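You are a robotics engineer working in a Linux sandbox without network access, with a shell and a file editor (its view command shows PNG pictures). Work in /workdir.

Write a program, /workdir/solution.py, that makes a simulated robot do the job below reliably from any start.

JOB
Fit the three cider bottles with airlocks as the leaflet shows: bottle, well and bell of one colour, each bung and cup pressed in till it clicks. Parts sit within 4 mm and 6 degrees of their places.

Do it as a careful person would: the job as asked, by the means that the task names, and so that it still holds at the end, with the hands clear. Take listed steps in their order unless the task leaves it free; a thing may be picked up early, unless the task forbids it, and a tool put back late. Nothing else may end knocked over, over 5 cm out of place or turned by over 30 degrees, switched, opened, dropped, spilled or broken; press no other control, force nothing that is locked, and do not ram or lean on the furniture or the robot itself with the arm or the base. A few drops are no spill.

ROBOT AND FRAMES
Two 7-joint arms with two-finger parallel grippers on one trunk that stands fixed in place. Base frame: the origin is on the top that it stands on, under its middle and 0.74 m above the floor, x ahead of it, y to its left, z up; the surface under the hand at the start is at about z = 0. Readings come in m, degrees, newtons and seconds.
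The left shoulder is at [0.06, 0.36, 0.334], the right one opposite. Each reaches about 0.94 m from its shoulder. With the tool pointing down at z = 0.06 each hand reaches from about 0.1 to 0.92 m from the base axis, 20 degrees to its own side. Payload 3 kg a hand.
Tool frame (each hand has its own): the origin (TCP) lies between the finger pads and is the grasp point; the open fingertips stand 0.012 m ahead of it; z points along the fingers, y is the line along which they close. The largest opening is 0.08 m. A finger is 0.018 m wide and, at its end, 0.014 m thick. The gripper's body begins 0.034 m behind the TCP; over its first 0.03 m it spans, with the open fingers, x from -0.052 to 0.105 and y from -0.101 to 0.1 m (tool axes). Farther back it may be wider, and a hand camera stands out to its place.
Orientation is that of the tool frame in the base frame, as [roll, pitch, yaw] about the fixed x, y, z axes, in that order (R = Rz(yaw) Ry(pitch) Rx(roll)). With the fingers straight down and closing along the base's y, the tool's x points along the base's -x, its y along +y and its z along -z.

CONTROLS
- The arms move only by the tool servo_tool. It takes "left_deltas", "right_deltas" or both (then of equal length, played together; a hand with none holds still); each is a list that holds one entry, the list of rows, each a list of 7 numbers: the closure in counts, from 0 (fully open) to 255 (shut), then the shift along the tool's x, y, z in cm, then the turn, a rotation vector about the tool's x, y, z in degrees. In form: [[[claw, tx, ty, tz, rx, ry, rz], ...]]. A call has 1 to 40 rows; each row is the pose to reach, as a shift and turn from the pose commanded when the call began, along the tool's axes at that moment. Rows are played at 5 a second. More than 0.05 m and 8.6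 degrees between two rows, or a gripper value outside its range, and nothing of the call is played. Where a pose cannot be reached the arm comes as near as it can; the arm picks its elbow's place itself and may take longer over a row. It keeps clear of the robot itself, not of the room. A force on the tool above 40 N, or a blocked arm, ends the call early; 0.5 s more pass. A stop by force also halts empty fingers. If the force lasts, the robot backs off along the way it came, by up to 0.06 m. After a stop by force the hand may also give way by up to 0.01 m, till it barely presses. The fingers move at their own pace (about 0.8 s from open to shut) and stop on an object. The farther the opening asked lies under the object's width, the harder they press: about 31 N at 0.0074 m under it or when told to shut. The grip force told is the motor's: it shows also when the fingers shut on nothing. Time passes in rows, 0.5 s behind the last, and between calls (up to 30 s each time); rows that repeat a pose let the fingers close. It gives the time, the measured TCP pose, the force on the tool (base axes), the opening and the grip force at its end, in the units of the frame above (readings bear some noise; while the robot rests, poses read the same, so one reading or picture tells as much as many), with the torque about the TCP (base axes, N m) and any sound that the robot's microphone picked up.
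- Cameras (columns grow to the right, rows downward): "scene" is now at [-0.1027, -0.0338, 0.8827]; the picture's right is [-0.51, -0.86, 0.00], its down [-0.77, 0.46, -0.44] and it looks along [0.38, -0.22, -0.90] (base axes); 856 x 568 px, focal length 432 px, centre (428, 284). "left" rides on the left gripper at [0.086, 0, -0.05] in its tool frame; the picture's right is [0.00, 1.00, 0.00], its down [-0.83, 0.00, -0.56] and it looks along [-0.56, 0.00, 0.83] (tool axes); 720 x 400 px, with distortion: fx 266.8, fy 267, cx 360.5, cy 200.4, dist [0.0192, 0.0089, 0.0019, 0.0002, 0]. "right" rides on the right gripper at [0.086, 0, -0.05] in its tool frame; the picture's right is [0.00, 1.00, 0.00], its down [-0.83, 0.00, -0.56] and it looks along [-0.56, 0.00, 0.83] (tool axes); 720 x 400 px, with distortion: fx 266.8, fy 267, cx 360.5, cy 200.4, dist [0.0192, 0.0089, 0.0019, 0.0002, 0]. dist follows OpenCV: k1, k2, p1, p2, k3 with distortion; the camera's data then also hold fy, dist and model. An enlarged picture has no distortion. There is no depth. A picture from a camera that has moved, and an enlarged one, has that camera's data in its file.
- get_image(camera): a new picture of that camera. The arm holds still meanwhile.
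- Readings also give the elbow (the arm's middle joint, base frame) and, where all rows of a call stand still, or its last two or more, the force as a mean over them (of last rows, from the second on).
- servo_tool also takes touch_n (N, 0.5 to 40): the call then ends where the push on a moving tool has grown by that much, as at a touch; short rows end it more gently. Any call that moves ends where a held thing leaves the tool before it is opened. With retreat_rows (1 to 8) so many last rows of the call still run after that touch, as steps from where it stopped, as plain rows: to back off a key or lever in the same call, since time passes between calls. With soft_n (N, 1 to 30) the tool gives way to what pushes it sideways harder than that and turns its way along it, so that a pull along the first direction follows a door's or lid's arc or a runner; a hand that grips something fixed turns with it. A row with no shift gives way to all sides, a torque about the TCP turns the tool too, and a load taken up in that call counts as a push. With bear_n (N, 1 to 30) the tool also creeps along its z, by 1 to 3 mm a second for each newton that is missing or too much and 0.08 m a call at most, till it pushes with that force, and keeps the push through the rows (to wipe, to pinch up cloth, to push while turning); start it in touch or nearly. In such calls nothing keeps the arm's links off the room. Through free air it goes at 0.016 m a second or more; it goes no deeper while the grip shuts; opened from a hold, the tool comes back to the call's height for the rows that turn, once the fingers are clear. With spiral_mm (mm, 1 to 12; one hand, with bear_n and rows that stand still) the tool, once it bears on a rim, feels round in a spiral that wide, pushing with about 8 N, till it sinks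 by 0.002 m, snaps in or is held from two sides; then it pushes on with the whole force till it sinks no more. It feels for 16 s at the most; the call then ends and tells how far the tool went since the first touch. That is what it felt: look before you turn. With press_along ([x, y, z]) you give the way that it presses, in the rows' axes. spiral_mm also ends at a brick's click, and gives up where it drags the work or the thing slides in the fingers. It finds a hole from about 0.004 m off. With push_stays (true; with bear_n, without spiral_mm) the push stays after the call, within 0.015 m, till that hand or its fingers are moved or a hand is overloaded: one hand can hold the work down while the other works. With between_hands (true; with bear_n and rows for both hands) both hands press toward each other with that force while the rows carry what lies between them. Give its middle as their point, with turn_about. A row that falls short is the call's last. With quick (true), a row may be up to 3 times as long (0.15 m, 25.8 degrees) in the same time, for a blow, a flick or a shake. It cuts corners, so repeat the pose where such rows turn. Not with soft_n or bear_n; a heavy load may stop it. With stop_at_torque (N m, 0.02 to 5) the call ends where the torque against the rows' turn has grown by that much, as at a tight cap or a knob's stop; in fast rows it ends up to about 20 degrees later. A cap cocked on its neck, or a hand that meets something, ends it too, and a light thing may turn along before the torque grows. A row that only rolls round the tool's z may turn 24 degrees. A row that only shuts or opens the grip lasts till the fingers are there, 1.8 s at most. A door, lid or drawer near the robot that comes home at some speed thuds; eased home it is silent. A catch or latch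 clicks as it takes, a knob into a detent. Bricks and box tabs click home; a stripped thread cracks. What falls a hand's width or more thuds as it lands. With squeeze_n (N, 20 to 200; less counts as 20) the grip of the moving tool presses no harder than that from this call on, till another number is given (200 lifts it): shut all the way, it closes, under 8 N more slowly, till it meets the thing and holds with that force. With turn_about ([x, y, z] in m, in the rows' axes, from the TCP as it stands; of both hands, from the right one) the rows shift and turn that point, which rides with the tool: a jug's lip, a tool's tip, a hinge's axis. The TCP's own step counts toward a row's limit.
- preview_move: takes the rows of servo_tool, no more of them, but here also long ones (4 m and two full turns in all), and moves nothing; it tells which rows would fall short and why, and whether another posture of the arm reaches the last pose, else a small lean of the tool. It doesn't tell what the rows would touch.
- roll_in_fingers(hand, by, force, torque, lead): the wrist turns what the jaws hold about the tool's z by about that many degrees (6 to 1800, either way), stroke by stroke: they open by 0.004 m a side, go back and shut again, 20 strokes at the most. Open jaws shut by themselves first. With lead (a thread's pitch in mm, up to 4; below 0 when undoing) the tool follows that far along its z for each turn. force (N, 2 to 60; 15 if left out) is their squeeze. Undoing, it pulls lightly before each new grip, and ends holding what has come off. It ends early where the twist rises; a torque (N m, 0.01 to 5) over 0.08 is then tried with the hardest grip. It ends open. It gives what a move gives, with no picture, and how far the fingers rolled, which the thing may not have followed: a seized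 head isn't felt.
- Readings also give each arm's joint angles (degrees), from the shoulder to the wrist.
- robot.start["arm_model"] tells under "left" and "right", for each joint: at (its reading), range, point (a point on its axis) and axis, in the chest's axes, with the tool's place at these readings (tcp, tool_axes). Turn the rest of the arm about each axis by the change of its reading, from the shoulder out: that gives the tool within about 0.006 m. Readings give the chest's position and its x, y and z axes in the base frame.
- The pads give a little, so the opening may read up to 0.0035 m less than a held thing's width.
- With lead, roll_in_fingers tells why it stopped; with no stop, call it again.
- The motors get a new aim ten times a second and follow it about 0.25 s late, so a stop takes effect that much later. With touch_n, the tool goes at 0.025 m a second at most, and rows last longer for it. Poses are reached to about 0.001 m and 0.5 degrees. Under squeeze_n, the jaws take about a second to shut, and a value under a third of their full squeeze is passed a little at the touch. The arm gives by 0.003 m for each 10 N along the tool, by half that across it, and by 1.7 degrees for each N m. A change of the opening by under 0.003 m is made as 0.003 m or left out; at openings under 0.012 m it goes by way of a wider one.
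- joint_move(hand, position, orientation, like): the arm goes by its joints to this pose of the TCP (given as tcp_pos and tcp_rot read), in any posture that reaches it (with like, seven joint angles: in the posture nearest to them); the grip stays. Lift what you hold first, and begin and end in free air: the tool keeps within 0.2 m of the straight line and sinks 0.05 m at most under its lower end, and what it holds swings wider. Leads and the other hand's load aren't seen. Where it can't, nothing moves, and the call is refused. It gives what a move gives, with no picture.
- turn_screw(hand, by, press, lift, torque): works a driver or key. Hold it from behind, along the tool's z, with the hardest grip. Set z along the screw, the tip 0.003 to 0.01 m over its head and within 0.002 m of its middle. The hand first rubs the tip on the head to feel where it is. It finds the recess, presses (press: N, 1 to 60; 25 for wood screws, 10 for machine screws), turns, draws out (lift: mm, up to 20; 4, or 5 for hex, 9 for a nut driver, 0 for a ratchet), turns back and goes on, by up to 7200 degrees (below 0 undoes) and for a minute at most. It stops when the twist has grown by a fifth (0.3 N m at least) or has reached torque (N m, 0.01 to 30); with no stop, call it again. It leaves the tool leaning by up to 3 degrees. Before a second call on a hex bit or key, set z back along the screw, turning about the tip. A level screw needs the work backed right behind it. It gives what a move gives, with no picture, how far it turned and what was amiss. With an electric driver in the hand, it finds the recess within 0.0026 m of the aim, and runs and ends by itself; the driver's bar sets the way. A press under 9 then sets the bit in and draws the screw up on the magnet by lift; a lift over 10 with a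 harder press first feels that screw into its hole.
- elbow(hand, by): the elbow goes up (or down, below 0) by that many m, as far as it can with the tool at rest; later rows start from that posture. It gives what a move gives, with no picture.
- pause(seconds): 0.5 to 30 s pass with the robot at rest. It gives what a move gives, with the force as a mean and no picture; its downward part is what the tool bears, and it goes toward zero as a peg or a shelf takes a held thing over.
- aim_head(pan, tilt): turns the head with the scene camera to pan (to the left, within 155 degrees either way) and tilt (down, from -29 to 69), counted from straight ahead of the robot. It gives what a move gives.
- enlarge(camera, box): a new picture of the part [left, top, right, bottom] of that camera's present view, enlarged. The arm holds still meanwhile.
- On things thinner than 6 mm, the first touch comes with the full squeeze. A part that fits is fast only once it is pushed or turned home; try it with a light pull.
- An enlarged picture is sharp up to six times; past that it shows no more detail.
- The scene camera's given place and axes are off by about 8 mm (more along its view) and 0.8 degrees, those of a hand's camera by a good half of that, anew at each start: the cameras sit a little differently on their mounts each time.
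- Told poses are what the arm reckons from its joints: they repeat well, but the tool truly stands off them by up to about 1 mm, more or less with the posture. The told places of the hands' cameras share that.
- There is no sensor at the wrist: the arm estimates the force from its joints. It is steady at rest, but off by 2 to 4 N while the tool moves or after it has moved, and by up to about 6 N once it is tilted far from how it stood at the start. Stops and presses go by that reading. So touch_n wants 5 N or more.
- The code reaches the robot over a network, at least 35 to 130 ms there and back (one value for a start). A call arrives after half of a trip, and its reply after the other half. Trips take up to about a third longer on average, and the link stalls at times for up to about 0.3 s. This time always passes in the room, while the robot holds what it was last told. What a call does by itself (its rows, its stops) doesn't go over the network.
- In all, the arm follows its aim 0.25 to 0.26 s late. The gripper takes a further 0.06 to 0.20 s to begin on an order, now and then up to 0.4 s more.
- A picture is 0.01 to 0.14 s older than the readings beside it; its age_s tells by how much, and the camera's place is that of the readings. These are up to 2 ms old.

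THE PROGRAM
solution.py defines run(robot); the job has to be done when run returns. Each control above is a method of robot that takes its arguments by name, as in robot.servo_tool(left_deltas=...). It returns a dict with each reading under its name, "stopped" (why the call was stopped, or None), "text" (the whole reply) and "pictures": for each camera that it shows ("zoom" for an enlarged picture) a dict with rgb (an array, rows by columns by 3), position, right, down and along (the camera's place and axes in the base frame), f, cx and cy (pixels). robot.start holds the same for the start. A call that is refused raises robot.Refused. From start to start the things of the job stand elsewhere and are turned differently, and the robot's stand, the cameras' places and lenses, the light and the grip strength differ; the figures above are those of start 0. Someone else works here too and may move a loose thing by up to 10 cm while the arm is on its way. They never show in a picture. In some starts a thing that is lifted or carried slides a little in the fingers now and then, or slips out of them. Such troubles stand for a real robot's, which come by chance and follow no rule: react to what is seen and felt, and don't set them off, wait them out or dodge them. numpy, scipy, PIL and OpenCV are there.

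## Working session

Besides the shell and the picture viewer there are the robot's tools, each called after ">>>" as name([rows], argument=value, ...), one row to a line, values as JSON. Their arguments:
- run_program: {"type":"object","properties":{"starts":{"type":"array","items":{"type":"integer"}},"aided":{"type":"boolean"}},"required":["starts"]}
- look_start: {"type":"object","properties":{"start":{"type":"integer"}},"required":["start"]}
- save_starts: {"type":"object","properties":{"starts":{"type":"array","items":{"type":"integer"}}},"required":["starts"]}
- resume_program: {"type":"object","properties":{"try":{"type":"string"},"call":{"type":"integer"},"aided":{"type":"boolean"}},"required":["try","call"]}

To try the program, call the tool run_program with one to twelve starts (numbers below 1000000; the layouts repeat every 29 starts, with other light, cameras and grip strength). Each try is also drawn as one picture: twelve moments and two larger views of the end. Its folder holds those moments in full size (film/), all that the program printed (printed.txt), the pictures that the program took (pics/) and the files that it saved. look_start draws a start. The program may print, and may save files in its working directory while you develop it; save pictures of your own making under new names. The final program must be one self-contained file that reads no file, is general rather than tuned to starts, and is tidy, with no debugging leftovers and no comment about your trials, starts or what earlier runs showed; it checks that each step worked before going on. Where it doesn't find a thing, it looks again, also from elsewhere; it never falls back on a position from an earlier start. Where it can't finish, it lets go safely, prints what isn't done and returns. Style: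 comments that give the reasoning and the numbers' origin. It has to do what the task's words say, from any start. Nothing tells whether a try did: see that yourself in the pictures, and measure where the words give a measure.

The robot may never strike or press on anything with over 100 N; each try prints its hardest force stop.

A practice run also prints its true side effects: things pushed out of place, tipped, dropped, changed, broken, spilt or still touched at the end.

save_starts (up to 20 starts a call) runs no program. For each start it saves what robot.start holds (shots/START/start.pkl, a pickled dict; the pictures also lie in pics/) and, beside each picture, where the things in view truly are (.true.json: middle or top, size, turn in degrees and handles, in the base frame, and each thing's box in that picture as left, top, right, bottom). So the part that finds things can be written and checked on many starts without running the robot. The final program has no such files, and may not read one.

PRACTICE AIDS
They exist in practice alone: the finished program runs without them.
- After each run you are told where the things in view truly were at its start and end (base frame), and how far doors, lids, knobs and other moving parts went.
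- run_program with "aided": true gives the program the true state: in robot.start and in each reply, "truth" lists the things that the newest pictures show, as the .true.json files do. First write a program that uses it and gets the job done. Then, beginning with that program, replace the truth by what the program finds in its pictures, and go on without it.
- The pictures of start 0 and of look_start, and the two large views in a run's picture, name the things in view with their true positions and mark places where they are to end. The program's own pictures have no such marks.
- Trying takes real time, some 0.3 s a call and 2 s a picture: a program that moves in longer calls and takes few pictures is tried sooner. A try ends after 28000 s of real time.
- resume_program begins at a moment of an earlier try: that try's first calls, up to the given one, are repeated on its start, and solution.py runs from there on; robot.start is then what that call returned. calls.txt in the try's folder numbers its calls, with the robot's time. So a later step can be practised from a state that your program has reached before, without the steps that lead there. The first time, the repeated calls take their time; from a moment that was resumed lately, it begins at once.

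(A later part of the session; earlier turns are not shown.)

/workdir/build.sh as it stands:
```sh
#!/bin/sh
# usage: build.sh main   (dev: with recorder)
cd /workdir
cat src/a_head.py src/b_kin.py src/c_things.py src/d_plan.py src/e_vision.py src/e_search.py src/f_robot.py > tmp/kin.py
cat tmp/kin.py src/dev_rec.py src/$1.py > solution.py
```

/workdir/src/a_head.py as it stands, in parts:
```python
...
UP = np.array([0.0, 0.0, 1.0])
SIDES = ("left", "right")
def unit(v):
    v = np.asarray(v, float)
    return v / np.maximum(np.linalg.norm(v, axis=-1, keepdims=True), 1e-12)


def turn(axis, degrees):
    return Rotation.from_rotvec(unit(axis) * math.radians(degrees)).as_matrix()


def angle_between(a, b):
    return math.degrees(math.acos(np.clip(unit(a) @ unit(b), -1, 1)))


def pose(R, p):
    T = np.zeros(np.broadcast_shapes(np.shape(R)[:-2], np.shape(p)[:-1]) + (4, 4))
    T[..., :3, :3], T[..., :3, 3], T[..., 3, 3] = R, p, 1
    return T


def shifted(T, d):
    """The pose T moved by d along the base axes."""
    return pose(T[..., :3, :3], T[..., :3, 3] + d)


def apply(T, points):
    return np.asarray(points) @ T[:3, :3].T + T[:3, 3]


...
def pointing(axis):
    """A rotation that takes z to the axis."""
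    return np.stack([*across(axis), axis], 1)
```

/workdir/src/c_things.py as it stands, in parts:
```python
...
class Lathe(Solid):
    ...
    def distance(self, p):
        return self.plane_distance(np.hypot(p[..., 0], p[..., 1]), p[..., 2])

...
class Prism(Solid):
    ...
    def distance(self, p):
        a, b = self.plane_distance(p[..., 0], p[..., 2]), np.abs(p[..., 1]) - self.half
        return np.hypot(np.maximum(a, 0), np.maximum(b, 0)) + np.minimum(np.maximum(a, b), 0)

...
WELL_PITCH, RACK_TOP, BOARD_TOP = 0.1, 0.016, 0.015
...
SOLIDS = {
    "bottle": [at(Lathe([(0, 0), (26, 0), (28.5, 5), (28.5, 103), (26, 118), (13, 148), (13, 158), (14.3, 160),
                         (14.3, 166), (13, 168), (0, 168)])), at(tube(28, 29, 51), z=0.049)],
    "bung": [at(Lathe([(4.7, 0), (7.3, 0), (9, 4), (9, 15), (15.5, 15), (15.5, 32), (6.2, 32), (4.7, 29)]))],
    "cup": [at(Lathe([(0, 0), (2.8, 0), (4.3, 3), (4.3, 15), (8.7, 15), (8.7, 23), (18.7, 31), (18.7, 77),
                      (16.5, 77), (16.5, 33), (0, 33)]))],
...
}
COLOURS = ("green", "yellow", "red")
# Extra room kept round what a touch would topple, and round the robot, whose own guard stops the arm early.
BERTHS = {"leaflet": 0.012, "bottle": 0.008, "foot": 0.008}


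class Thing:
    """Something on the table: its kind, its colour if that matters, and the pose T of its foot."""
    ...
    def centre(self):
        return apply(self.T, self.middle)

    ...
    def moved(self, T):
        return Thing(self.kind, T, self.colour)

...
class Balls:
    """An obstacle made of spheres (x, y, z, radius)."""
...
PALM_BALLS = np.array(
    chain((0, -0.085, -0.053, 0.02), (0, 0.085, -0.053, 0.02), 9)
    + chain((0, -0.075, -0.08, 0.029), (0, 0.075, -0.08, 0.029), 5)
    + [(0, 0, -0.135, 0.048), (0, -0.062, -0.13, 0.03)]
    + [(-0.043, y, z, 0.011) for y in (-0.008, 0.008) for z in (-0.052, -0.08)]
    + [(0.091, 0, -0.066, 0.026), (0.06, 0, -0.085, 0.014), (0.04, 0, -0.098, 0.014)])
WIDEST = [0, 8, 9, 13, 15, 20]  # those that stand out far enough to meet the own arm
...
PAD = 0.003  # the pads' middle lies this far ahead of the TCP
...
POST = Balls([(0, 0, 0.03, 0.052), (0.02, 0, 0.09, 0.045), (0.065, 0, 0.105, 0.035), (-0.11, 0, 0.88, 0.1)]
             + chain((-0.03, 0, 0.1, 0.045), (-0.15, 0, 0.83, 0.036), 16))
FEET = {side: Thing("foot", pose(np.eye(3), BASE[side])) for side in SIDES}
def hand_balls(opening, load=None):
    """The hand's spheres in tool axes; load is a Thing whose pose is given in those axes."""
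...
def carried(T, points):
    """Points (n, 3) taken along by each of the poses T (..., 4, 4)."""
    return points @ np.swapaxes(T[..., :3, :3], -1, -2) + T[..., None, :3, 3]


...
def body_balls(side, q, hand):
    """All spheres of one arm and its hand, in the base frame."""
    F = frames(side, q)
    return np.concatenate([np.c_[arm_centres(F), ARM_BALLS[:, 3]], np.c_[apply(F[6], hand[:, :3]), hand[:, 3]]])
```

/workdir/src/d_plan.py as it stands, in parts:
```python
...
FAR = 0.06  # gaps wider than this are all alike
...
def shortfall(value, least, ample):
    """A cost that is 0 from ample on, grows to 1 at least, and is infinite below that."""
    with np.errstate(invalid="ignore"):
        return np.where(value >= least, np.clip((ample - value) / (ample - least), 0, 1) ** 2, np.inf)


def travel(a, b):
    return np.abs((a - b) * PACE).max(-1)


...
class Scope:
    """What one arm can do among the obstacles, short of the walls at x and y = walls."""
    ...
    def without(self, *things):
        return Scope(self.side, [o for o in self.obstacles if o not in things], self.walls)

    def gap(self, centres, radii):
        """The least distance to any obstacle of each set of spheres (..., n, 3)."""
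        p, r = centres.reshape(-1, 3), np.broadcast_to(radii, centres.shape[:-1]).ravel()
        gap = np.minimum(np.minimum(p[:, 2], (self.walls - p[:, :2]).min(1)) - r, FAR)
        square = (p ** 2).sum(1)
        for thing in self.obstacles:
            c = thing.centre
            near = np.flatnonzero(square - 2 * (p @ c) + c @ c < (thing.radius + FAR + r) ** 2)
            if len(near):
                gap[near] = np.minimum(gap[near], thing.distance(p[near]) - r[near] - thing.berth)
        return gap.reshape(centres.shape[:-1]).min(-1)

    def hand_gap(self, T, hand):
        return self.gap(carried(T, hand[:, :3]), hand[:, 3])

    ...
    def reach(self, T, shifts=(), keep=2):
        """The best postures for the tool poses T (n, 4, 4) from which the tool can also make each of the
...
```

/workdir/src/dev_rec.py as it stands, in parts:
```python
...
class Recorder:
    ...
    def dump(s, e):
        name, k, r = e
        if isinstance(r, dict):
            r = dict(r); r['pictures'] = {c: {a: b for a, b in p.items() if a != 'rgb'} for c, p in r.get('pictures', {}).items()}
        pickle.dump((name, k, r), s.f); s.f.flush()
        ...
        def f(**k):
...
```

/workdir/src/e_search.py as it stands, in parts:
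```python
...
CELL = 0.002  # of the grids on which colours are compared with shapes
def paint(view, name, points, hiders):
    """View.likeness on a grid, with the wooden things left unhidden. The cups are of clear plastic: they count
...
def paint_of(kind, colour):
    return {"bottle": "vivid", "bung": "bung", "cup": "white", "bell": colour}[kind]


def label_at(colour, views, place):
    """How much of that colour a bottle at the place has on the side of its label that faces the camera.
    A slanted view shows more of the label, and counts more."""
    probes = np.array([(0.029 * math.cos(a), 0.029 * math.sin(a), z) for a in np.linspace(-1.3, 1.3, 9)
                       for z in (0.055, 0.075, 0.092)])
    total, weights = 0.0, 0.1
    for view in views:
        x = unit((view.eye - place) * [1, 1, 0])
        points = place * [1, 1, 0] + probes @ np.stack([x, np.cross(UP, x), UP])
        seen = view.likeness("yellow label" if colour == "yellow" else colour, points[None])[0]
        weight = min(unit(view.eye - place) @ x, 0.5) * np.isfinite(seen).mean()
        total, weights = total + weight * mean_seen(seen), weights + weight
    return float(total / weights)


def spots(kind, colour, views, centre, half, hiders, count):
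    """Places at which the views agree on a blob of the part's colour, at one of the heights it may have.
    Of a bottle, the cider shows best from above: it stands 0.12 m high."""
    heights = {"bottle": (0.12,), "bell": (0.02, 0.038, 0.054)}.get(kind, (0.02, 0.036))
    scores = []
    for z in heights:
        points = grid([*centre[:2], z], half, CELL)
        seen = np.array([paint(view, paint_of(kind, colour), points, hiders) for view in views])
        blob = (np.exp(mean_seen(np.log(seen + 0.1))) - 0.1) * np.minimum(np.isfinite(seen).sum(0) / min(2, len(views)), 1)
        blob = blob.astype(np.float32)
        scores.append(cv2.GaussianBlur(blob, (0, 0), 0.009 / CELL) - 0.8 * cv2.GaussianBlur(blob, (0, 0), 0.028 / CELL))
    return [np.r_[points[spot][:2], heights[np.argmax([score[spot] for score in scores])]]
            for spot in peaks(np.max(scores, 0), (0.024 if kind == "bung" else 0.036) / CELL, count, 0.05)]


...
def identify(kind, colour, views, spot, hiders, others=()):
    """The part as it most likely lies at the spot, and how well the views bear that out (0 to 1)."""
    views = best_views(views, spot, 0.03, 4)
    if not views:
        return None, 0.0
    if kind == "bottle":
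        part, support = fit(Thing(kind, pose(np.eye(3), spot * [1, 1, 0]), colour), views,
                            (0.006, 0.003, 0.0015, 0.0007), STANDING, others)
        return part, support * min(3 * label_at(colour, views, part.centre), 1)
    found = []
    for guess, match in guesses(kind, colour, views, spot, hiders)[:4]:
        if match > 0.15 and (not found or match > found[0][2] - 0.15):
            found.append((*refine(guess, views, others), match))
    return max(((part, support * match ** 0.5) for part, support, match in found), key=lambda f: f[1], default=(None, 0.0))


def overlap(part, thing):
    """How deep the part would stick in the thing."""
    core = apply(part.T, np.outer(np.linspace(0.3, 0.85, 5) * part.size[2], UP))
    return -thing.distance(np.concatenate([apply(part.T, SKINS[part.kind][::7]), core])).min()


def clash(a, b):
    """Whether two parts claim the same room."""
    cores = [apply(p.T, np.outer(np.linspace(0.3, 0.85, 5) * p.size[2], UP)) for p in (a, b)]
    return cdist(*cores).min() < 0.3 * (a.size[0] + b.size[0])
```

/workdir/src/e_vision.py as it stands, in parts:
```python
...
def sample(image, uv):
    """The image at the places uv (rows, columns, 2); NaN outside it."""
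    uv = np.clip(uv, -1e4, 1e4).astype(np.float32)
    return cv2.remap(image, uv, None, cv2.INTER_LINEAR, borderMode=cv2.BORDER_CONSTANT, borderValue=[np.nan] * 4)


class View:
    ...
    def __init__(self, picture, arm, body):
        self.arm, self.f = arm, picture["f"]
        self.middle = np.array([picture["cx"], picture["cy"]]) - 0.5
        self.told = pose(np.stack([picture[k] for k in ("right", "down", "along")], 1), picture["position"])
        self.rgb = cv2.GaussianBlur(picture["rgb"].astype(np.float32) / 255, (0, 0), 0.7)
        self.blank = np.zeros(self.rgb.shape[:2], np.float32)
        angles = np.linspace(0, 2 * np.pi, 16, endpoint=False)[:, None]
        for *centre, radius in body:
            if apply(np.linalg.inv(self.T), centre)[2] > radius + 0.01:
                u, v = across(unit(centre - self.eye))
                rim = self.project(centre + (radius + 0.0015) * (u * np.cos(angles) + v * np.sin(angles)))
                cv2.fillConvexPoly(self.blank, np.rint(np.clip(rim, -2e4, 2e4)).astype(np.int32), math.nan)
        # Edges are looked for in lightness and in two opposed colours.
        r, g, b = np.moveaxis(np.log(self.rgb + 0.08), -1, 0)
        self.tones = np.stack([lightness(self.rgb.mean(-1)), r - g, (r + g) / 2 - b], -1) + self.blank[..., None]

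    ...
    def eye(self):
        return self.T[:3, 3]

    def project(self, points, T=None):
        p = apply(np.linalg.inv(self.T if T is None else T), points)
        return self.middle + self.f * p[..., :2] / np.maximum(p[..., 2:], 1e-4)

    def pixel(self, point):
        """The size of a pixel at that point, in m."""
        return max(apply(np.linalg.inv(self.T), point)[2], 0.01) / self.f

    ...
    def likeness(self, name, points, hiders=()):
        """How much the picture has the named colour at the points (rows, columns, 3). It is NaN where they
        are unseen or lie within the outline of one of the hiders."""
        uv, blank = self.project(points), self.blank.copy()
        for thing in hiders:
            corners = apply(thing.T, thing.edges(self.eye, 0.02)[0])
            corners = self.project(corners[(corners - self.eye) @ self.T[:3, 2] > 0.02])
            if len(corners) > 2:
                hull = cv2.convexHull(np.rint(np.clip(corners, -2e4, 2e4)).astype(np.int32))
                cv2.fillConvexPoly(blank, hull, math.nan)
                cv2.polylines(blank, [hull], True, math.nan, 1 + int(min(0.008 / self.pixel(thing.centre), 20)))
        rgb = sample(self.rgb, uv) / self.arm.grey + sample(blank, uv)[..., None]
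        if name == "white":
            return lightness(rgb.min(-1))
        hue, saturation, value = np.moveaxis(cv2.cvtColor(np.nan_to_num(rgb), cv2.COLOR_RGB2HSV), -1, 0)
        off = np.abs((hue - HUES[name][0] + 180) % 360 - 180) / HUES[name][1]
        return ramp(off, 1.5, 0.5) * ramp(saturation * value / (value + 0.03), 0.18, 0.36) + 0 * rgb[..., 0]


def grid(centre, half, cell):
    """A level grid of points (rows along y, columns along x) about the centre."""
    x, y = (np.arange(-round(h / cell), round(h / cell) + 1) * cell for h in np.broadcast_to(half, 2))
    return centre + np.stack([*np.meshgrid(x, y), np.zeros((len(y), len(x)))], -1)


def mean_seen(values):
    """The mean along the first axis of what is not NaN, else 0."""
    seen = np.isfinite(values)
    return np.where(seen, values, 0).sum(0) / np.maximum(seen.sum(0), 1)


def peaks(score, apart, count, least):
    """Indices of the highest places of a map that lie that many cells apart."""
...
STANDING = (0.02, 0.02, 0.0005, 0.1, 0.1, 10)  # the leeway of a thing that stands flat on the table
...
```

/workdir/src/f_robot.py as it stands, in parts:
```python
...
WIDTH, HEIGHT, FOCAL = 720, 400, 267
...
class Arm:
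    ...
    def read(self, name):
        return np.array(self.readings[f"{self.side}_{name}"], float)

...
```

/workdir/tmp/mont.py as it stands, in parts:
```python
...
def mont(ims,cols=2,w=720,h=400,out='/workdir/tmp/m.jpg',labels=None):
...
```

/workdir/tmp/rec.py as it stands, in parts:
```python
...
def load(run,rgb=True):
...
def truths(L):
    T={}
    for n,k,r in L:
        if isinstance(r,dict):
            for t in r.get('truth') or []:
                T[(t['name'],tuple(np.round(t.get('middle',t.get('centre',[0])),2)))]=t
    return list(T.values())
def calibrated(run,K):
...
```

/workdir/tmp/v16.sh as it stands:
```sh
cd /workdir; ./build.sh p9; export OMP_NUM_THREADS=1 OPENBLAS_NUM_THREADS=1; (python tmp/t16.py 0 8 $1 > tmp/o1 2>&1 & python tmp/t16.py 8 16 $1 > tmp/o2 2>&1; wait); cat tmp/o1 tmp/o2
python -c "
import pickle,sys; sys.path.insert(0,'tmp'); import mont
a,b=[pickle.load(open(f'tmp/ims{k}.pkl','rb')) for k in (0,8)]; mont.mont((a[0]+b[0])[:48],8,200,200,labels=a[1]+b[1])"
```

View /workdir/tmp/m.jpg

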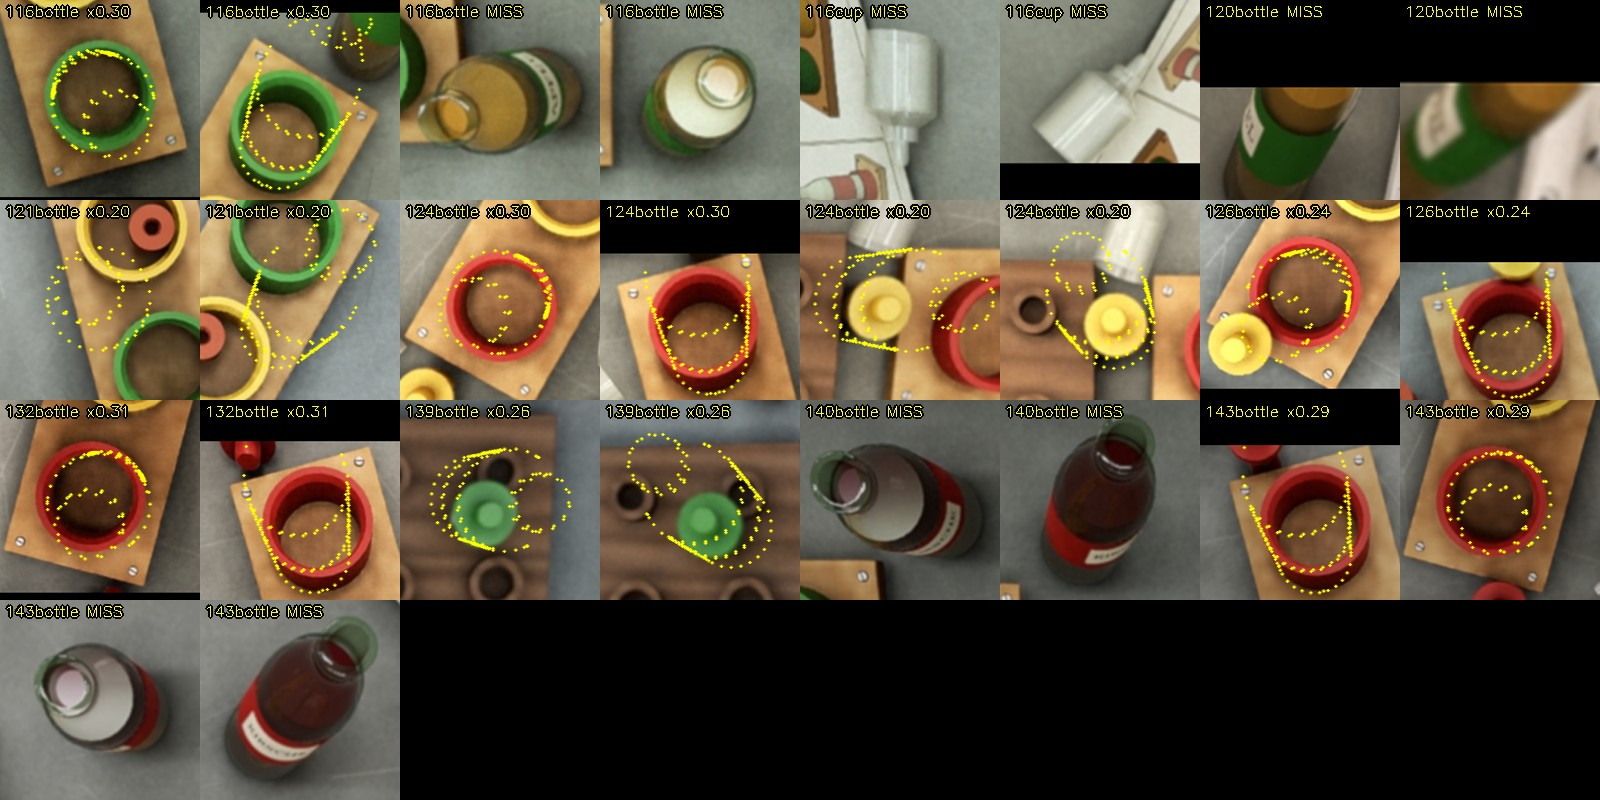

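```bash
cd /workdir; python - <<'E'
s=open('src/e_search.py').read()
a=s.index("def label_at("); b=s.index("def spots")
s=s[:a]+'''def label_at(colour, views, places):
    """How well a bottle at each of the places (n, 3) accounts for its colour: on the side of its label that
    faces the camera, and neither beside nor below that. A slanted view shows more of it, and counts more."""
    on = [(0.029 * math.cos(a), 0.029 * math.sin(a), z) for a in np.linspace(-1.2, 1.2, 7) for z in (0.055, 0.093)]
    off = [(0, y, z) for y in (-0.038, 0.038) for z in (0.055, 0.093)] + [(0.029, y, 0.02) for y in (-0.01, 0.01)]
    total, weights = 0.0, 0.1
    for view in views:
        x = unit((view.eye - places) * [1, 1, 0])
        points = (places * [1, 1, 0])[:, None] + np.array(on + off) @ np.stack([x, np.cross(UP, x), 0 * x + UP], 1)
        seen = view.likeness("yellow label" if colour == "yellow" else colour, points).T
        weight = np.minimum((unit(view.eye - places) * x).sum(1), 0.5) * np.isfinite(seen[:len(on)]).mean(0)
        total, weights = total + weight * (mean_seen(seen[:len(on)]) - mean_seen(seen[len(on):])), weights + weight
    return total / weights


'''+s[b:]
s=s.replace(''' at one of the heights it may have.
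    Of a bottle, the cider shows best from above: it stands 0.12 m high."""
    heights = {"bottle": (0.12,), "bell": (0.02, 0.038, 0.054)}.get(kind, (0.02, 0.036))
''',''' at one of the heights it may have."""
    if kind == "bottle":
        points = grid([*centre[:2], 0.084], half, 0.006)
        score = label_at(colour, views, points.reshape(-1, 3)).reshape(points.shape[:2])
        return [points[spot] for spot in peaks(score, 6, count, 0.1)]
    heights = (0.02, 0.038, 0.054) if kind == "bell" else (0.02, 0.036)
''')
s=s.replace('''{"bottle": "vivid", "bung": "bung", "cup": "white", "bell": colour}[kind]''','''colour or {"bung": "bung", "cup": "white"}[kind]''')
s=s.replace("(0.006, 0.003, 0.0015, 0.0007), STANDING, others)","(0.008, 0.004, 0.002, 0.001, 0.0007), STANDING, others)").replace("min(3 * label_at(colour, views, part.centre), 1)","min(4 * label_at(colour, views, part.centre[None])[0], 1)")
open('src/e_search.py','w').write(s)
E
sh tmp/v16.sh bottle; cat > tmp/t18.py <<'E'
import sys,time,pickle; sys.path.insert(0,'/workdir/tmp')
import kin as K, numpy as np, rec, mont,cv2
run='016_start116'
L,arms,V,rack=rec.calibrated(run,K); F={k:K.Thing(k,T) for k,T in pickle.load(open(f'/workdir/tmp/flat_{run}.pkl','rb')).items()}
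W=[v for v in V if v.f<300 and v.eye[2]>0.5]; hiders=[F['leaflet'],*K.FEET.values(),rack,F['board']]
P=K.grid(np.array([0.3,rack.centre[1],0.02]),(0.32,0.62),0.002)
ims=[cv2.cvtColor((np.nan_to_num(K.paint(v,'white',P,hiders),nan=0.3)*255).astype(np.uint8),8) for v in W]+[(np.nan_to_num(K.sample(W[3].rgb,W[3].project(P)))*255).astype(np.uint8)[:,:,::-1]]
print([t['centre'] for t in rec.truths(L) if 'cup' in t['name']],np.round(K.spots('cup',None,W,[0.3,rack.centre[1]],(0.32,0.62),hiders,10),3).tolist())
mont.mont(ims,6,321,621)
E
python tmp/t18.py
```

```text
116 3s  botg 0.60 x0.21 botr 0.61 x0.35 boty 0.60 x0.13
117 3s  botg 0.64 x0.36 botr 0.66 x0.15 boty 0.64 x0.21
118 3s  botg 0.58 x0.33 botr 0.64 x0.22 boty 0.61 x0.21
119 3s  botg 0.61 x0.22 botr 0.57 x0.34 boty 0.60 x0.17
120 3s  botg 0.67 x0.16 botr 0.62 x0.34 boty 0.61 x0.12
121 4s  botg 0.66 x0.23 botr 0.61 x0.34 boty 0.64 x0.25
122 3s  botg 0.64 x0.17 botr 0.63 x0.34 boty 0.61 x0.19
124 3s  botg 0.60 x0.36 botr 0.62 x0.17 boty 0.58 x0.26
126 3s  botg 0.60 x0.18 botr 0.64 x0.37 boty 0.61 x0.17
128 3s  botg 0.63 x0.36 botr 0.65 x0.38 boty 0.65 x0.23
132 3s  botg 0.59 x0.23 botr 0.66 x0.38 boty 0.65 x0.13
139 3s  botg 0.59 x0.29 botr 0.62 x0.14 boty 0.61 x0.17
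140 3s  botg 0.60 x0.15 botr 0.64 x0.34 boty 0.63 x0.15
142 4s  botg 0.63 x0.32 botr 0.61 x0.13 boty 0.61 x0.15
143 3s  botg 0.58 x0.16 botr 0.64 x0.32 boty 0.65 x0.08
144 4s  botg 0.64 x0.21 botr 0.64 x0.34 boty 0.61 x0.25
[[0.468, -0.294, 0.019], [0.53, -0.773, 0.019], [0.378, -0.509, 0.034]] [[0.518, -0.781, 0.036], [0.372, -0.533, 0.036], [0.384, -0.499, 0.036], [-0.02, -0.073, 0.02], [0.532, -0.747, 0.036], [-0.018, -0.037, 0.02], [0.086, -0.137, 0.036], [0.002, -0.001, 0.036], [0.522, -0.817, 0.02], [0.176, -0.663, 0.02]]
```

View /workdir/tmp/m.jpg

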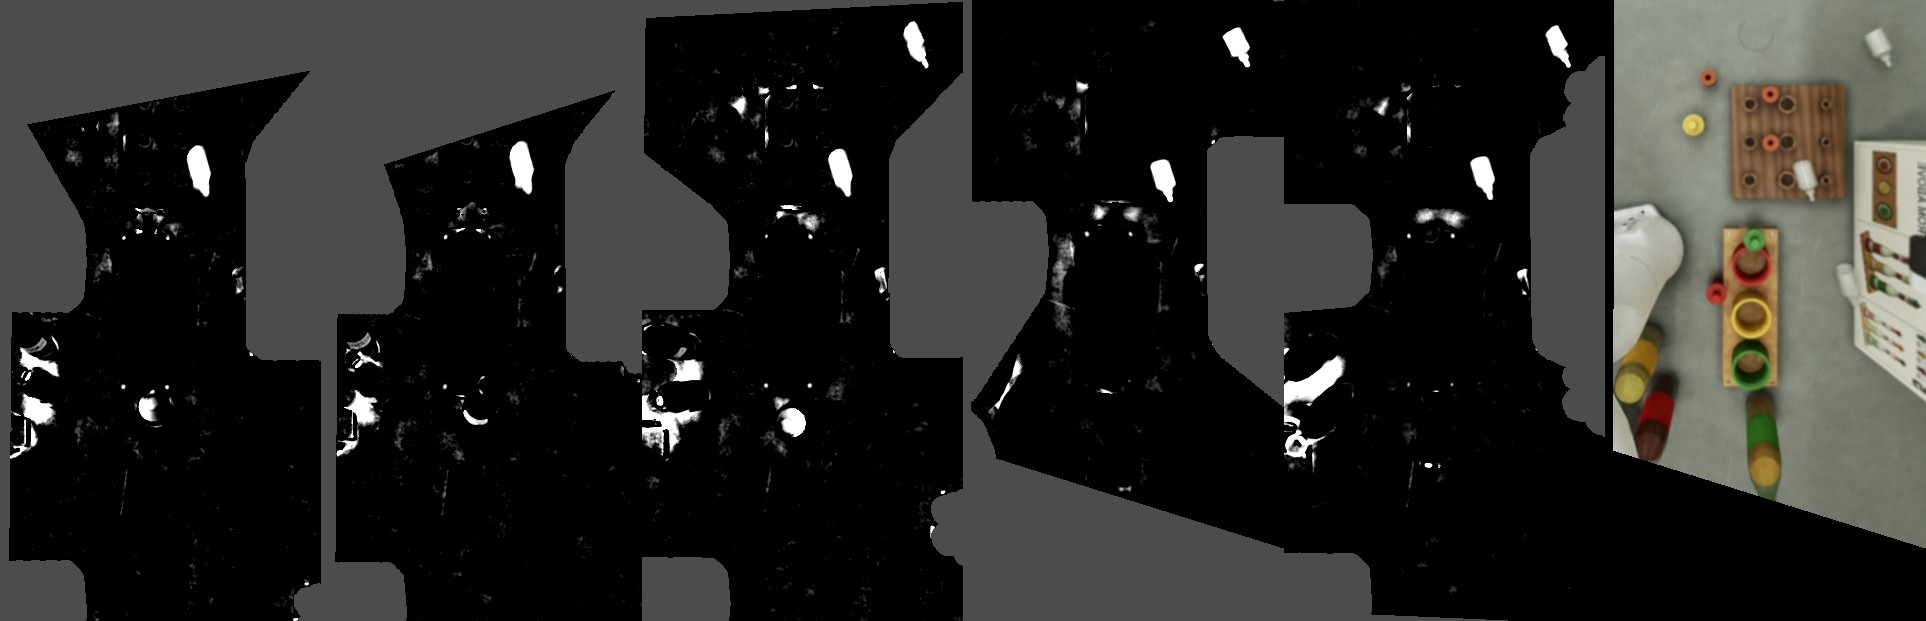

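```bash
cd /workdir; python - <<'E'
s=open('src/e_vision.py').read()
s=s.replace("1 + int(min(0.008 / self.pixel(thing.centre), 20))","1 + int(min(0.005 / self.pixel(thing.centre), 20))")
s=s.replace("        for *centre, radius in body:","        for *centre, radius in np.concatenate([body, POST.balls]):")
open('src/e_vision.py','w').write(s)
s=open('src/e_search.py').read()
a=s.index("        blob = (np.exp"); b=s.index("    return [np.r_[points[spot][:2]")
s=s[:a]+'''        sight = np.minimum(np.isfinite(seen).sum(0) / min(2, len(views)), 1)
        blob = (np.exp(mean_seen(np.log(seen + 0.1))) - 0.1) * sight
        near, far = (cv2.GaussianBlur(blob, (0, 0), r / CELL) / (cv2.GaussianBlur(sight, (0, 0), r / CELL) + 0.1)
                     for r in (0.009, 0.028))
        scores.append(near - 0.8 * far)
'''+s[b:]
a=s.index("def overlap"); b=s.index("def clash")
s=s[:a]+s[b:]
s+='''

PARTS = [(kind, colour) for kind in ("bottle", "bell") for colour in COLOURS] + [("bung", None), ("cup", None)] * 3
# Scores that count as a find: about midway between what a part gets and what its look-alikes do.
SURE = {"bottle": 0.47, "bell": 0.3, "bung": 0.3, "cup": 0.2}


class Table:
    """What is known of the things on the table."""

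    def __init__(self, rack, colours, leaflet, board):
        self.rack, self.colours, self.fixed = rack, colours, [rack, leaflet, board, *FEET.values()]
        self.loose = []
        self.seated = {}  # by kind and by the colour of the well

    @property
    def parts(self):
        return self.loose + list(self.seated.values())

    def missing(self):
        names = list(PARTS)
        for part in self.parts:
            names.remove((part.kind, part.colour))
        return names

    def hiders(self, but=None):
        return self.fixed + [part for part in self.parts if part.kind == "bottle" and part is not but]

    def search(self, views, centre, half):
        """Looks in the views for the missing parts, within half (along x and y) of the centre."""
        wide = [view for view in views if view.f < 1.1 * FOCAL]
        for kind, colour in dict.fromkeys(self.missing()):
            count = 4 if kind == "bell" else 10
            found = [identify(kind, colour, views, spot, self.hiders())
                     for spot in spots(kind, colour, wide, centre, half, self.hiders(), count)]
            for part, score in sorted(found, key=lambda f: -f[1]):
                if score > SURE[kind] and (kind, colour) in self.missing() and not any(clash(part, p) for p in self.parts):
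                    self.loose.append(part)

    def well(self, colour):
        """The middle of that well's floor."""
        return apply(self.rack.T, [0, (self.colours.index(colour) - 1) * WELL_PITCH, RACK_TOP])

    def seat(self, kind, colour):
        """The pose that a part of that kind has to take in or above the well of that colour."""
        if kind == "bottle":
            return pose(np.eye(3), self.well(colour))
        base = self.seated[ORDER[ORDER.index(kind) - 1], colour]
        return base.T @ pose(np.eye(3), (base.size[2] - DEPTHS[kind]) * UP)
'''
open('src/e_search.py','w').write(s)
s=open('src/c_things.py').read()
s=s.replace('''COLOURS = ("green", "yellow", "red")
''','''COLOURS = ("green", "yellow", "red")
ORDER = ("bottle", "bung", "cup", "bell")  # the leaflet's steps
DEPTHS = {"bottle": 0.026, "bung": 0.015, "cup": 0.015, "bell": 0.036}  # how deep each sits in what is under it
''')
open('src/c_things.py','w').write(s)
s=open('src/d_plan.py').read()
s=s.replace('''    def gap(self, centres, radii):
        """The least distance to any obstacle of each set of spheres (..., n, 3)."""''','''    def gap(self, centres, radii, trust=1.0):
        """The least distance to any obstacle of each set of spheres (..., n, 3). The table's height is known
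        better than any place, so its distance may be counted trust times."""''')
s=s.replace("gap = np.minimum(np.minimum(p[:, 2], (self.walls - p[:, :2]).min(1)) - r, FAR)","gap = np.minimum(np.minimum((p[:, 2] - r) * trust, (self.walls - p[:, :2]).min(1) - r), FAR)")
s=s.replace('''    def hand_gap(self, T, hand):
        return self.gap(carried(T, hand[:, :3]), hand[:, 3])''','''    def hand_gap(self, T, hand, trust=1.0):
        return self.gap(carried(T, hand[:, :3]), hand[:, 3], trust)''')
open('src/d_plan.py','w').write(s)
open('src/d_grasp.py','w').write('''
# ---------------------------------------------------------------- choosing grasps
# Where the pads' middle may lie on a part's axis, its width there (m), and what that choice costs.
# The highest grip on a bung takes only the 4 mm that stand out of a well.
GRIPS = {
    "bottle": [(0.156, 0.0286, 0)],
    "bung": [(0.0265, 0.031, 0), (0.03, 0.031, 0.5), (0.0225, 0.031, 0.2), (0.005, 0.018, 0.6), (0.0365, 0.031, 2.5)],
    "cup": [(0.054, 0.0374, 0), (0.064, 0.0374, 0.3), (0.044, 0.0374, 0.2)],
    "bell": [(0.0515, 0.018, 0), (0.054, 0.018, 0.3), (0.011, 0.024, 0.3), (0.038, 0.041, 1.5)],
}
MARGINS = ((0.018, 0.0), (0.012, 0.25), (0.007, 0.9))  # how much wider than the part the fingers open, and the cost
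BACK = 0.09  # the hand comes in, and leaves, along its fingers from this far off
LIFT = {"bottle": 0.11, "bung": 0.08, "cup": 0.08, "bell": 0.08}  # clears wells and lying parts
HOVER = 0.03  # of a part's foot over the rim that it is to enter

Hold = namedtuple("Hold", "T width cost")  # T is the part's pose in tool axes
# A tool pose with the hand's opening there, and the postures BACK from it and straight above it.
Stance = namedtuple("Stance", "cost hold T opening back above")
Move = namedtuple("Move", "cost side part pick place")


def holds(kind):
    """The ways to hold a part by its round sides: its axis may point anywhere between the pads."""
    out = []
    for (height, width, cost), slant in itertools.product(GRIPS[kind], range(-165, 181, 15)):
        R = turn([0, 1, 0], 180 - slant)
        T, hand = pose(R, PAD * UP - R @ (height * UP)), hand_balls(width + 0.004)
        shallow = height > SOLIDS[kind][0][0].box[1, 2]
        if (Thing(kind, T).distance(hand[:, :3]) - hand[:, 3]).min() > 0.001 and not (shallow and slant):
            # From above, a push runs along the fingers and the camera sees the part from the side.
            out.append(Hold(T, width, cost + 0.5 * (min(abs(slant), 120) / 90) ** 2))
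    return out


HOLDS = {kind: holds(kind) for kind in ORDER}


def spun(T, step=10):
    """The pose of a round part, turned about its axis in steps; the first has its y level."""
    R = pointing(unit(T[:3, 2]))
    return pose(np.array([R @ turn(UP, a) for a in range(-90, 270, step)]), T[:3, 3])


def hand_costs(scope, hold, T, rise):
    """For each tool pose: the cost of the little room that the hand has there, on its way in and on its
    way up, and the best opening."""
    cost, opening = np.full(len(T), np.inf), np.zeros(len(T))
    shut = hand_balls(hold.width)
    near = np.flatnonzero(carried(T, PALM_BALLS[WIDEST, :3])[..., 2].min(1) > 0.02)
    if len(near):
        gap = scope.hand_gap(np.array([shifted(T[near], z * UP) for z in (0, rise / 2, rise)]), shut, 2).min(0)
        near, gap = near[gap > 0.0015], gap[gap > 0.0015]
    for margin, extra in MARGINS if len(near) else ():
        way = np.array([shifted(T[near], -d * T[near, :3, 2]) for d in (0, 0.015, 0.04, BACK)])
        least = np.minimum(gap, scope.hand_gap(way, hand_balls(hold.width + margin), 2).min(0))
        value = extra + 3 * shortfall(least, 0.0015, 0.012)
        better = value < cost[near]
        cost[near[better]], opening[near[better]] = value[better], hold.width + margin
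    return cost, opening


def stances(scope, hold, T, cost, opening, rise):
    """The tool poses, with their hand_costs, that the arm can take: the cheapest first."""
    fine = np.flatnonzero(np.isfinite(cost))
    if not len(fine):
        return []
    index, effort, (_, back, above) = scope.reach(T[fine], [-BACK * T[fine, :3, 2], rise * UP])
    return sorted((Stance(cost[k] + e, hold, T[k], opening[k], b, a) for k, e, b, a in zip(fine[index], effort, back, above)),
                  key=lambda stance: stance.cost)


def best_move(scopes, part, goals, rise, bound=np.inf):
    """The cheapest way, under the bound, for one of the arms to take the part to one of the poses goals, from
    rise above it. Holds are tried in the order of the room for the hand, which is quick to tell."""
    scopes = [scope.without(part) for scope in scopes]
    options, best, start = [], None, spun(part.T)
    for hold in HOLDS[part.kind]:
        picks, places = start @ np.linalg.inv(hold.T), goals @ np.linalg.inv(hold.T)
        pick = hand_costs(scopes[0], hold, picks, LIFT[part.kind])
        if np.isfinite(pick[0]).any():
            place = hand_costs(scopes[0], hold, places, rise)
            options.append((hold.cost + pick[0].min() + place[0].min(), hold, (picks, *pick), (places, *place)))
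    for least, hold, pick, place in sorted(options, key=lambda option: option[0]):
        # No posture comes for much under 0.3, and a little more is not worth the search.
        if least + 0.8 >= bound:
            break
        for scope in scopes:
            picks = stances(scope, hold, *pick, LIFT[part.kind])[:6]
            places = stances(scope, hold, *place, rise)[:12] if picks else []
            for a, b in itertools.product(picks, places):
                cost = hold.cost + a.cost + b.cost + travel(a.above, b.above) / 250
                if cost < bound:
                    best, bound = Move(cost, scope.side, part, a, b), cost
    return best
''')
s=open('build.sh').read().replace("src/d_plan.py","src/d_plan.py src/d_grasp.py"); open('build.sh','w').write(s)
E
./build.sh p9; cat > tmp/t19.py <<'E'
import sys,time,pickle; sys.path.insert(0,'/workdir/tmp')
import kin as K, numpy as np, rec
for run in rec.RUNS[int(sys.argv[1]):int(sys.argv[2])]:
    L,arms,V,rack=rec.calibrated(run,K); F={k:K.Thing(k,T) for k,T in pickle.load(open(f'/workdir/tmp/flat_{run}.pkl','rb')).items()}
    t=K.Table(rack,('red','yellow','green'),F['leaflet'],F['board']); t0=time.time(); t.search(V,[0.3,rack.centre[1]],(0.32,0.62))
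    print(run,'%.0fs'%(time.time()-t0),t.missing(),flush=True)
    pickle.dump([(p.kind,p.T,p.colour) for p in t.fixed[:3]+t.loose],open(f'/workdir/tmp/things_{run}.pkl','wb'))
E
export OMP_NUM_THREADS=1 OPENBLAS_NUM_THREADS=1; (python tmp/t19.py 0 8 > tmp/o1 2>&1 & python tmp/t19.py 8 16 > tmp/o2 2>&1; wait); cat tmp/o1 tmp/o2
cat > tmp/t20.py <<'E'
import sys,time,pickle; sys.path.insert(0,'/workdir/tmp')
import kin as K, numpy as np, rec
def slant(h): return round(np.degrees(np.arctan2(h.T[0,2],-h.T[2,2])))
def height(h): return round(1000*K.apply(np.linalg.inv(h.T),K.PAD*K.UP)[2])
for run in rec.RUNS[int(sys.argv[1]):int(sys.argv[2])]:
    P=[K.Thing(*a) for a in pickle.load(open(f'/workdir/tmp/things_{run}.pkl','rb'))]
    t=K.Table(P[0],('red','yellow','green'),P[1],P[2]); t.loose=P[3:]; t0=time.time(); line=''
    for kind in K.ORDER:
        line+=' | '+kind[:3]
        for col in ('yellow','red','green'):
            scopes=[K.Scope(s,[K.POST,*t.fixed,*t.parts,K.Balls(K.body_balls(o,K.PARKED,K.hand_balls(0.08)))],np.array([0.76,0.8])) for s,o in (K.SIDES,K.SIDES[::-1])]
            c=[p for p in t.loose if p.kind==kind and p.colour in(None,col)]
            if not c: t.seated[kind,col]=K.Thing(kind,t.seat(kind,col)); continue
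            p=c[0]; m=K.best_move(scopes,p,K.spun(t.seat(kind,col),15),K.DEPTHS[kind]+K.HOVER); tilt=round(K.angle_between(p.axis,K.UP))
            line+=f" {m.side[0]}{m.cost:.1f}({slant(m.pick.hold)},{height(m.pick.hold)})" if m else f" NONE(t{tilt},{np.round(p.centre,2).tolist()})"
            t.loose.remove(p); t.seated[kind,col]=p.moved(t.seat(kind,col))
    print(run[-3:],'%.0fs'%(time.time()-t0),line,flush=True)
E
(python tmp/t20.py 0 8 > tmp/o1 2>&1 & python tmp/t20.py 8 16 > tmp/o2 2>&1; wait); cat tmp/o1 tmp/o2
```

```text
016_start116 17s [('cup', None)]
018_start117 18s []
017_start118 19s []
017_start119 19s []
018_start120 19s []
016_start121 19s []
018_start122 19s []
018_start124 19s []
018_start126 17s []
018_start128 19s []
018_start132 17s []
018_start139 19s []
018_start140 19s []
018_start142 19s []
018_start143 20s []
018_start144 18s []
116 7s  | bot l0.8(-15,156) l0.9(-15,156) l0.4(0,156) | bun NONE(t0,[0.19, -0.71, 0.02]) NONE(t0,[0.31, -0.68, 0.03]) r6.1(0,36) | cup NONE(t90,[0.38, -0.51, 0.03]) r1.1(60,54) | bel r1.8(-30,54) NONE(t1,[0.2, -0.29, 0.02]) r2.4(60,54)
117 7s  | bot l0.7(0,156) r0.5(-15,156) l0.8(-45,156) | bun NONE(t0,[0.18, -0.34, 0.02]) NONE(t0,[0.34, 0.01, 0.02]) r5.5(0,36) | cup l4.0(75,54) r5.5(105,44) NONE(t90,[0.15, -0.09, 0.02]) | bel NONE(t0,[0.27, -0.06, 0.04]) l1.7(30,54) r1.5(0,54)
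118 6s  | bot l0.9(45,156) l0.8(-15,156) l0.4(45,156) | bun r4.2(0,36) l6.2(0,36) NONE(t180,[0.16, 0.18, 0.02]) | cup NONE(t90,[0.52, 0.03, 0.02]) NONE(t90,[0.34, 0.16, 0.02]) l1.3(-60,54) | bel r1.1(0,54) r1.1(0,54) NONE(t128,[0.13, 0.13, 0.02])
119 8s  | bot l0.8(-30,156) l0.8(0,156) l0.8(30,156) | bun l5.7(0,36) NONE(t180,[0.16, -0.0, 0.02]) r8.7(0,36) | cup NONE(t90,[0.32, -0.06, 0.03]) r1.7(-60,64) l5.5(-90,64) | bel r1.8(-45,54) l1.1(0,54) r1.2(0,54)
120 7s  | bot l0.3(0,156) l0.4(0,156) r0.9(-30,156) | bun NONE(t66,[0.35, -0.14, 0.01]) NONE(t32,[0.22, -0.34, 0.03]) NONE(t78,[0.2, -0.34, 0.01]) | cup r1.0(-60,54) NONE(t90,[0.3, -0.3, 0.02]) NONE(t89,[0.18, -0.25, 0.02]) | bel l1.1(0,54) r1.5(-15,54) l1.4(0,54)
121 9s  | bot l0.5(0,156) l0.8(-15,156) l0.7(-15,156) | bun NONE(t0,[0.43, -0.37, 0.02]) NONE(t0,[0.26, -0.24, 0.03]) NONE(t65,[0.35, -0.36, 0.01]) | cup r2.8(75,64) NONE(t90,[0.17, -0.45, 0.02]) r1.0(-45,54) | bel r1.6(-30,54) r1.5(30,54) r1.4(-15,54)
122 8s  | bot l0.7(15,156) l0.6(0,156) r0.9(-30,156) | bun NONE(t0,[0.22, -0.1, 0.03]) NONE(t0,[0.42, -0.6, 0.02]) r4.1(0,36) | cup NONE(t90,[0.27, -0.43, 0.03]) NONE(t90,[0.44, -0.22, 0.02]) r1.5(-45,54) | bel r1.2(0,54) r12.6(-90,38) NONE(t0,[0.17, -0.27, 0.03])
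124 8s  | bot r0.6(-15,156) l0.5(0,156) r0.6(-15,156) | bun l4.5(0,36) r7.3(0,36) r5.4(0,36) | cup NONE(t90,[0.26, -0.46, 0.03]) NONE(t90,[0.18, -0.27, 0.02]) NONE(t90,[0.38, -0.17, 0.02]) | bel r3.2(45,54) r1.7(75,54) r1.3(-15,54)
126 7s  | bot l0.3(0,156) r0.6(-15,156) l0.6(-15,156) | bun l7.5(0,36) NONE(t0,[0.36, -0.08, 0.02]) NONE(t0,[0.14, -0.26, 0.02]) | cup r1.3(-60,64) r4.1(90,54) r3.5(-45,64) | bel NONE(t0,[0.25, -0.15, 0.04]) r2.0(90,54) r1.5(-15,54)
128 8s  | bot r0.4(0,156) l0.4(0,156) r0.7(-15,156) | bun NONE(t0,[0.2, -0.27, 0.02]) NONE(t0,[0.14, -0.47, 0.02]) r9.4(0,36) | cup r5.3(-75,54) l4.0(-45,64) r2.0(-45,64) | bel r0.9(0,54) r1.7(-30,54) l1.2(0,54)
132 6s  | bot r0.7(0,156) r0.6(-15,156) r0.4(0,156) | bun NONE(t0,[0.15, 0.01, 0.02]) r6.6(0,36) l5.9(0,36) | cup l5.2(-75,64) NONE(t90,[0.49, -0.13, 0.02]) r2.5(-45,54) | bel NONE(t180,[0.13, -0.09, 0.03]) r5.5(-90,52) r1.6(-30,54)
139 7s  | bot l0.8(-45,156) l0.9(45,156) r0.6(0,156) | bun l6.9(0,36) r4.0(0,36) NONE(t177,[0.39, 0.08, 0.01]) | cup r3.3(-90,64) r0.9(-45,54) NONE(t90,[0.21, -0.32, 0.02]) | bel r0.9(0,54) r3.5(0,54) r1.6(-15,54)
140 9s  | bot l0.4(0,156) l0.8(-15,156) r0.5(0,156) | bun NONE(t0,[0.15, -0.21, 0.02]) NONE(t0,[0.43, -0.55, 0.03]) NONE(t177,[0.38, -0.29, 0.01]) | cup NONE(t90,[0.24, -0.35, 0.03]) r5.4(90,44) r1.3(-45,54) | bel l1.6(0,54) r1.4(15,54) r1.5(-15,54)
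142 6s  | bot l0.6(-30,156) l0.4(0,156) l0.8(-45,156) | bun NONE(t0,[0.2, -0.31, 0.02]) r5.7(0,36) NONE(t90,[0.18, 0.09, 0.02]) | cup NONE(t90,[0.34, -0.24, 0.03]) NONE(t90,[0.18, -0.01, 0.02]) l2.9(90,54) | bel NONE(t128,[0.4, 0.1, 0.02]) r0.9(0,54) r1.2(0,54)
143 8s  | bot l0.4(0,156) r0.8(15,156) r0.5(0,156) | bun l4.6(0,36) r7.0(0,36) NONE(t180,[0.44, -0.54, 0.02]) | cup NONE(t90,[0.41, -0.22, 0.02]) r2.2(-60,54) NONE(t90,[0.19, -0.47, 0.02]) | bel l2.7(0,54) r1.8(45,54) r1.6(-30,54)
144 8s  | bot l0.5(30,156) l0.8(-15,156) l0.4(45,156) | bun r8.0(0,36) l5.5(0,36) r6.8(0,36) | cup NONE(t90,[0.28, 0.0, 0.03]) r1.3(-75,54) NONE(t90,[0.16, 0.13, 0.02]) | bel r1.2(0,54) r0.9(0,54) l1.6(30,54)
```

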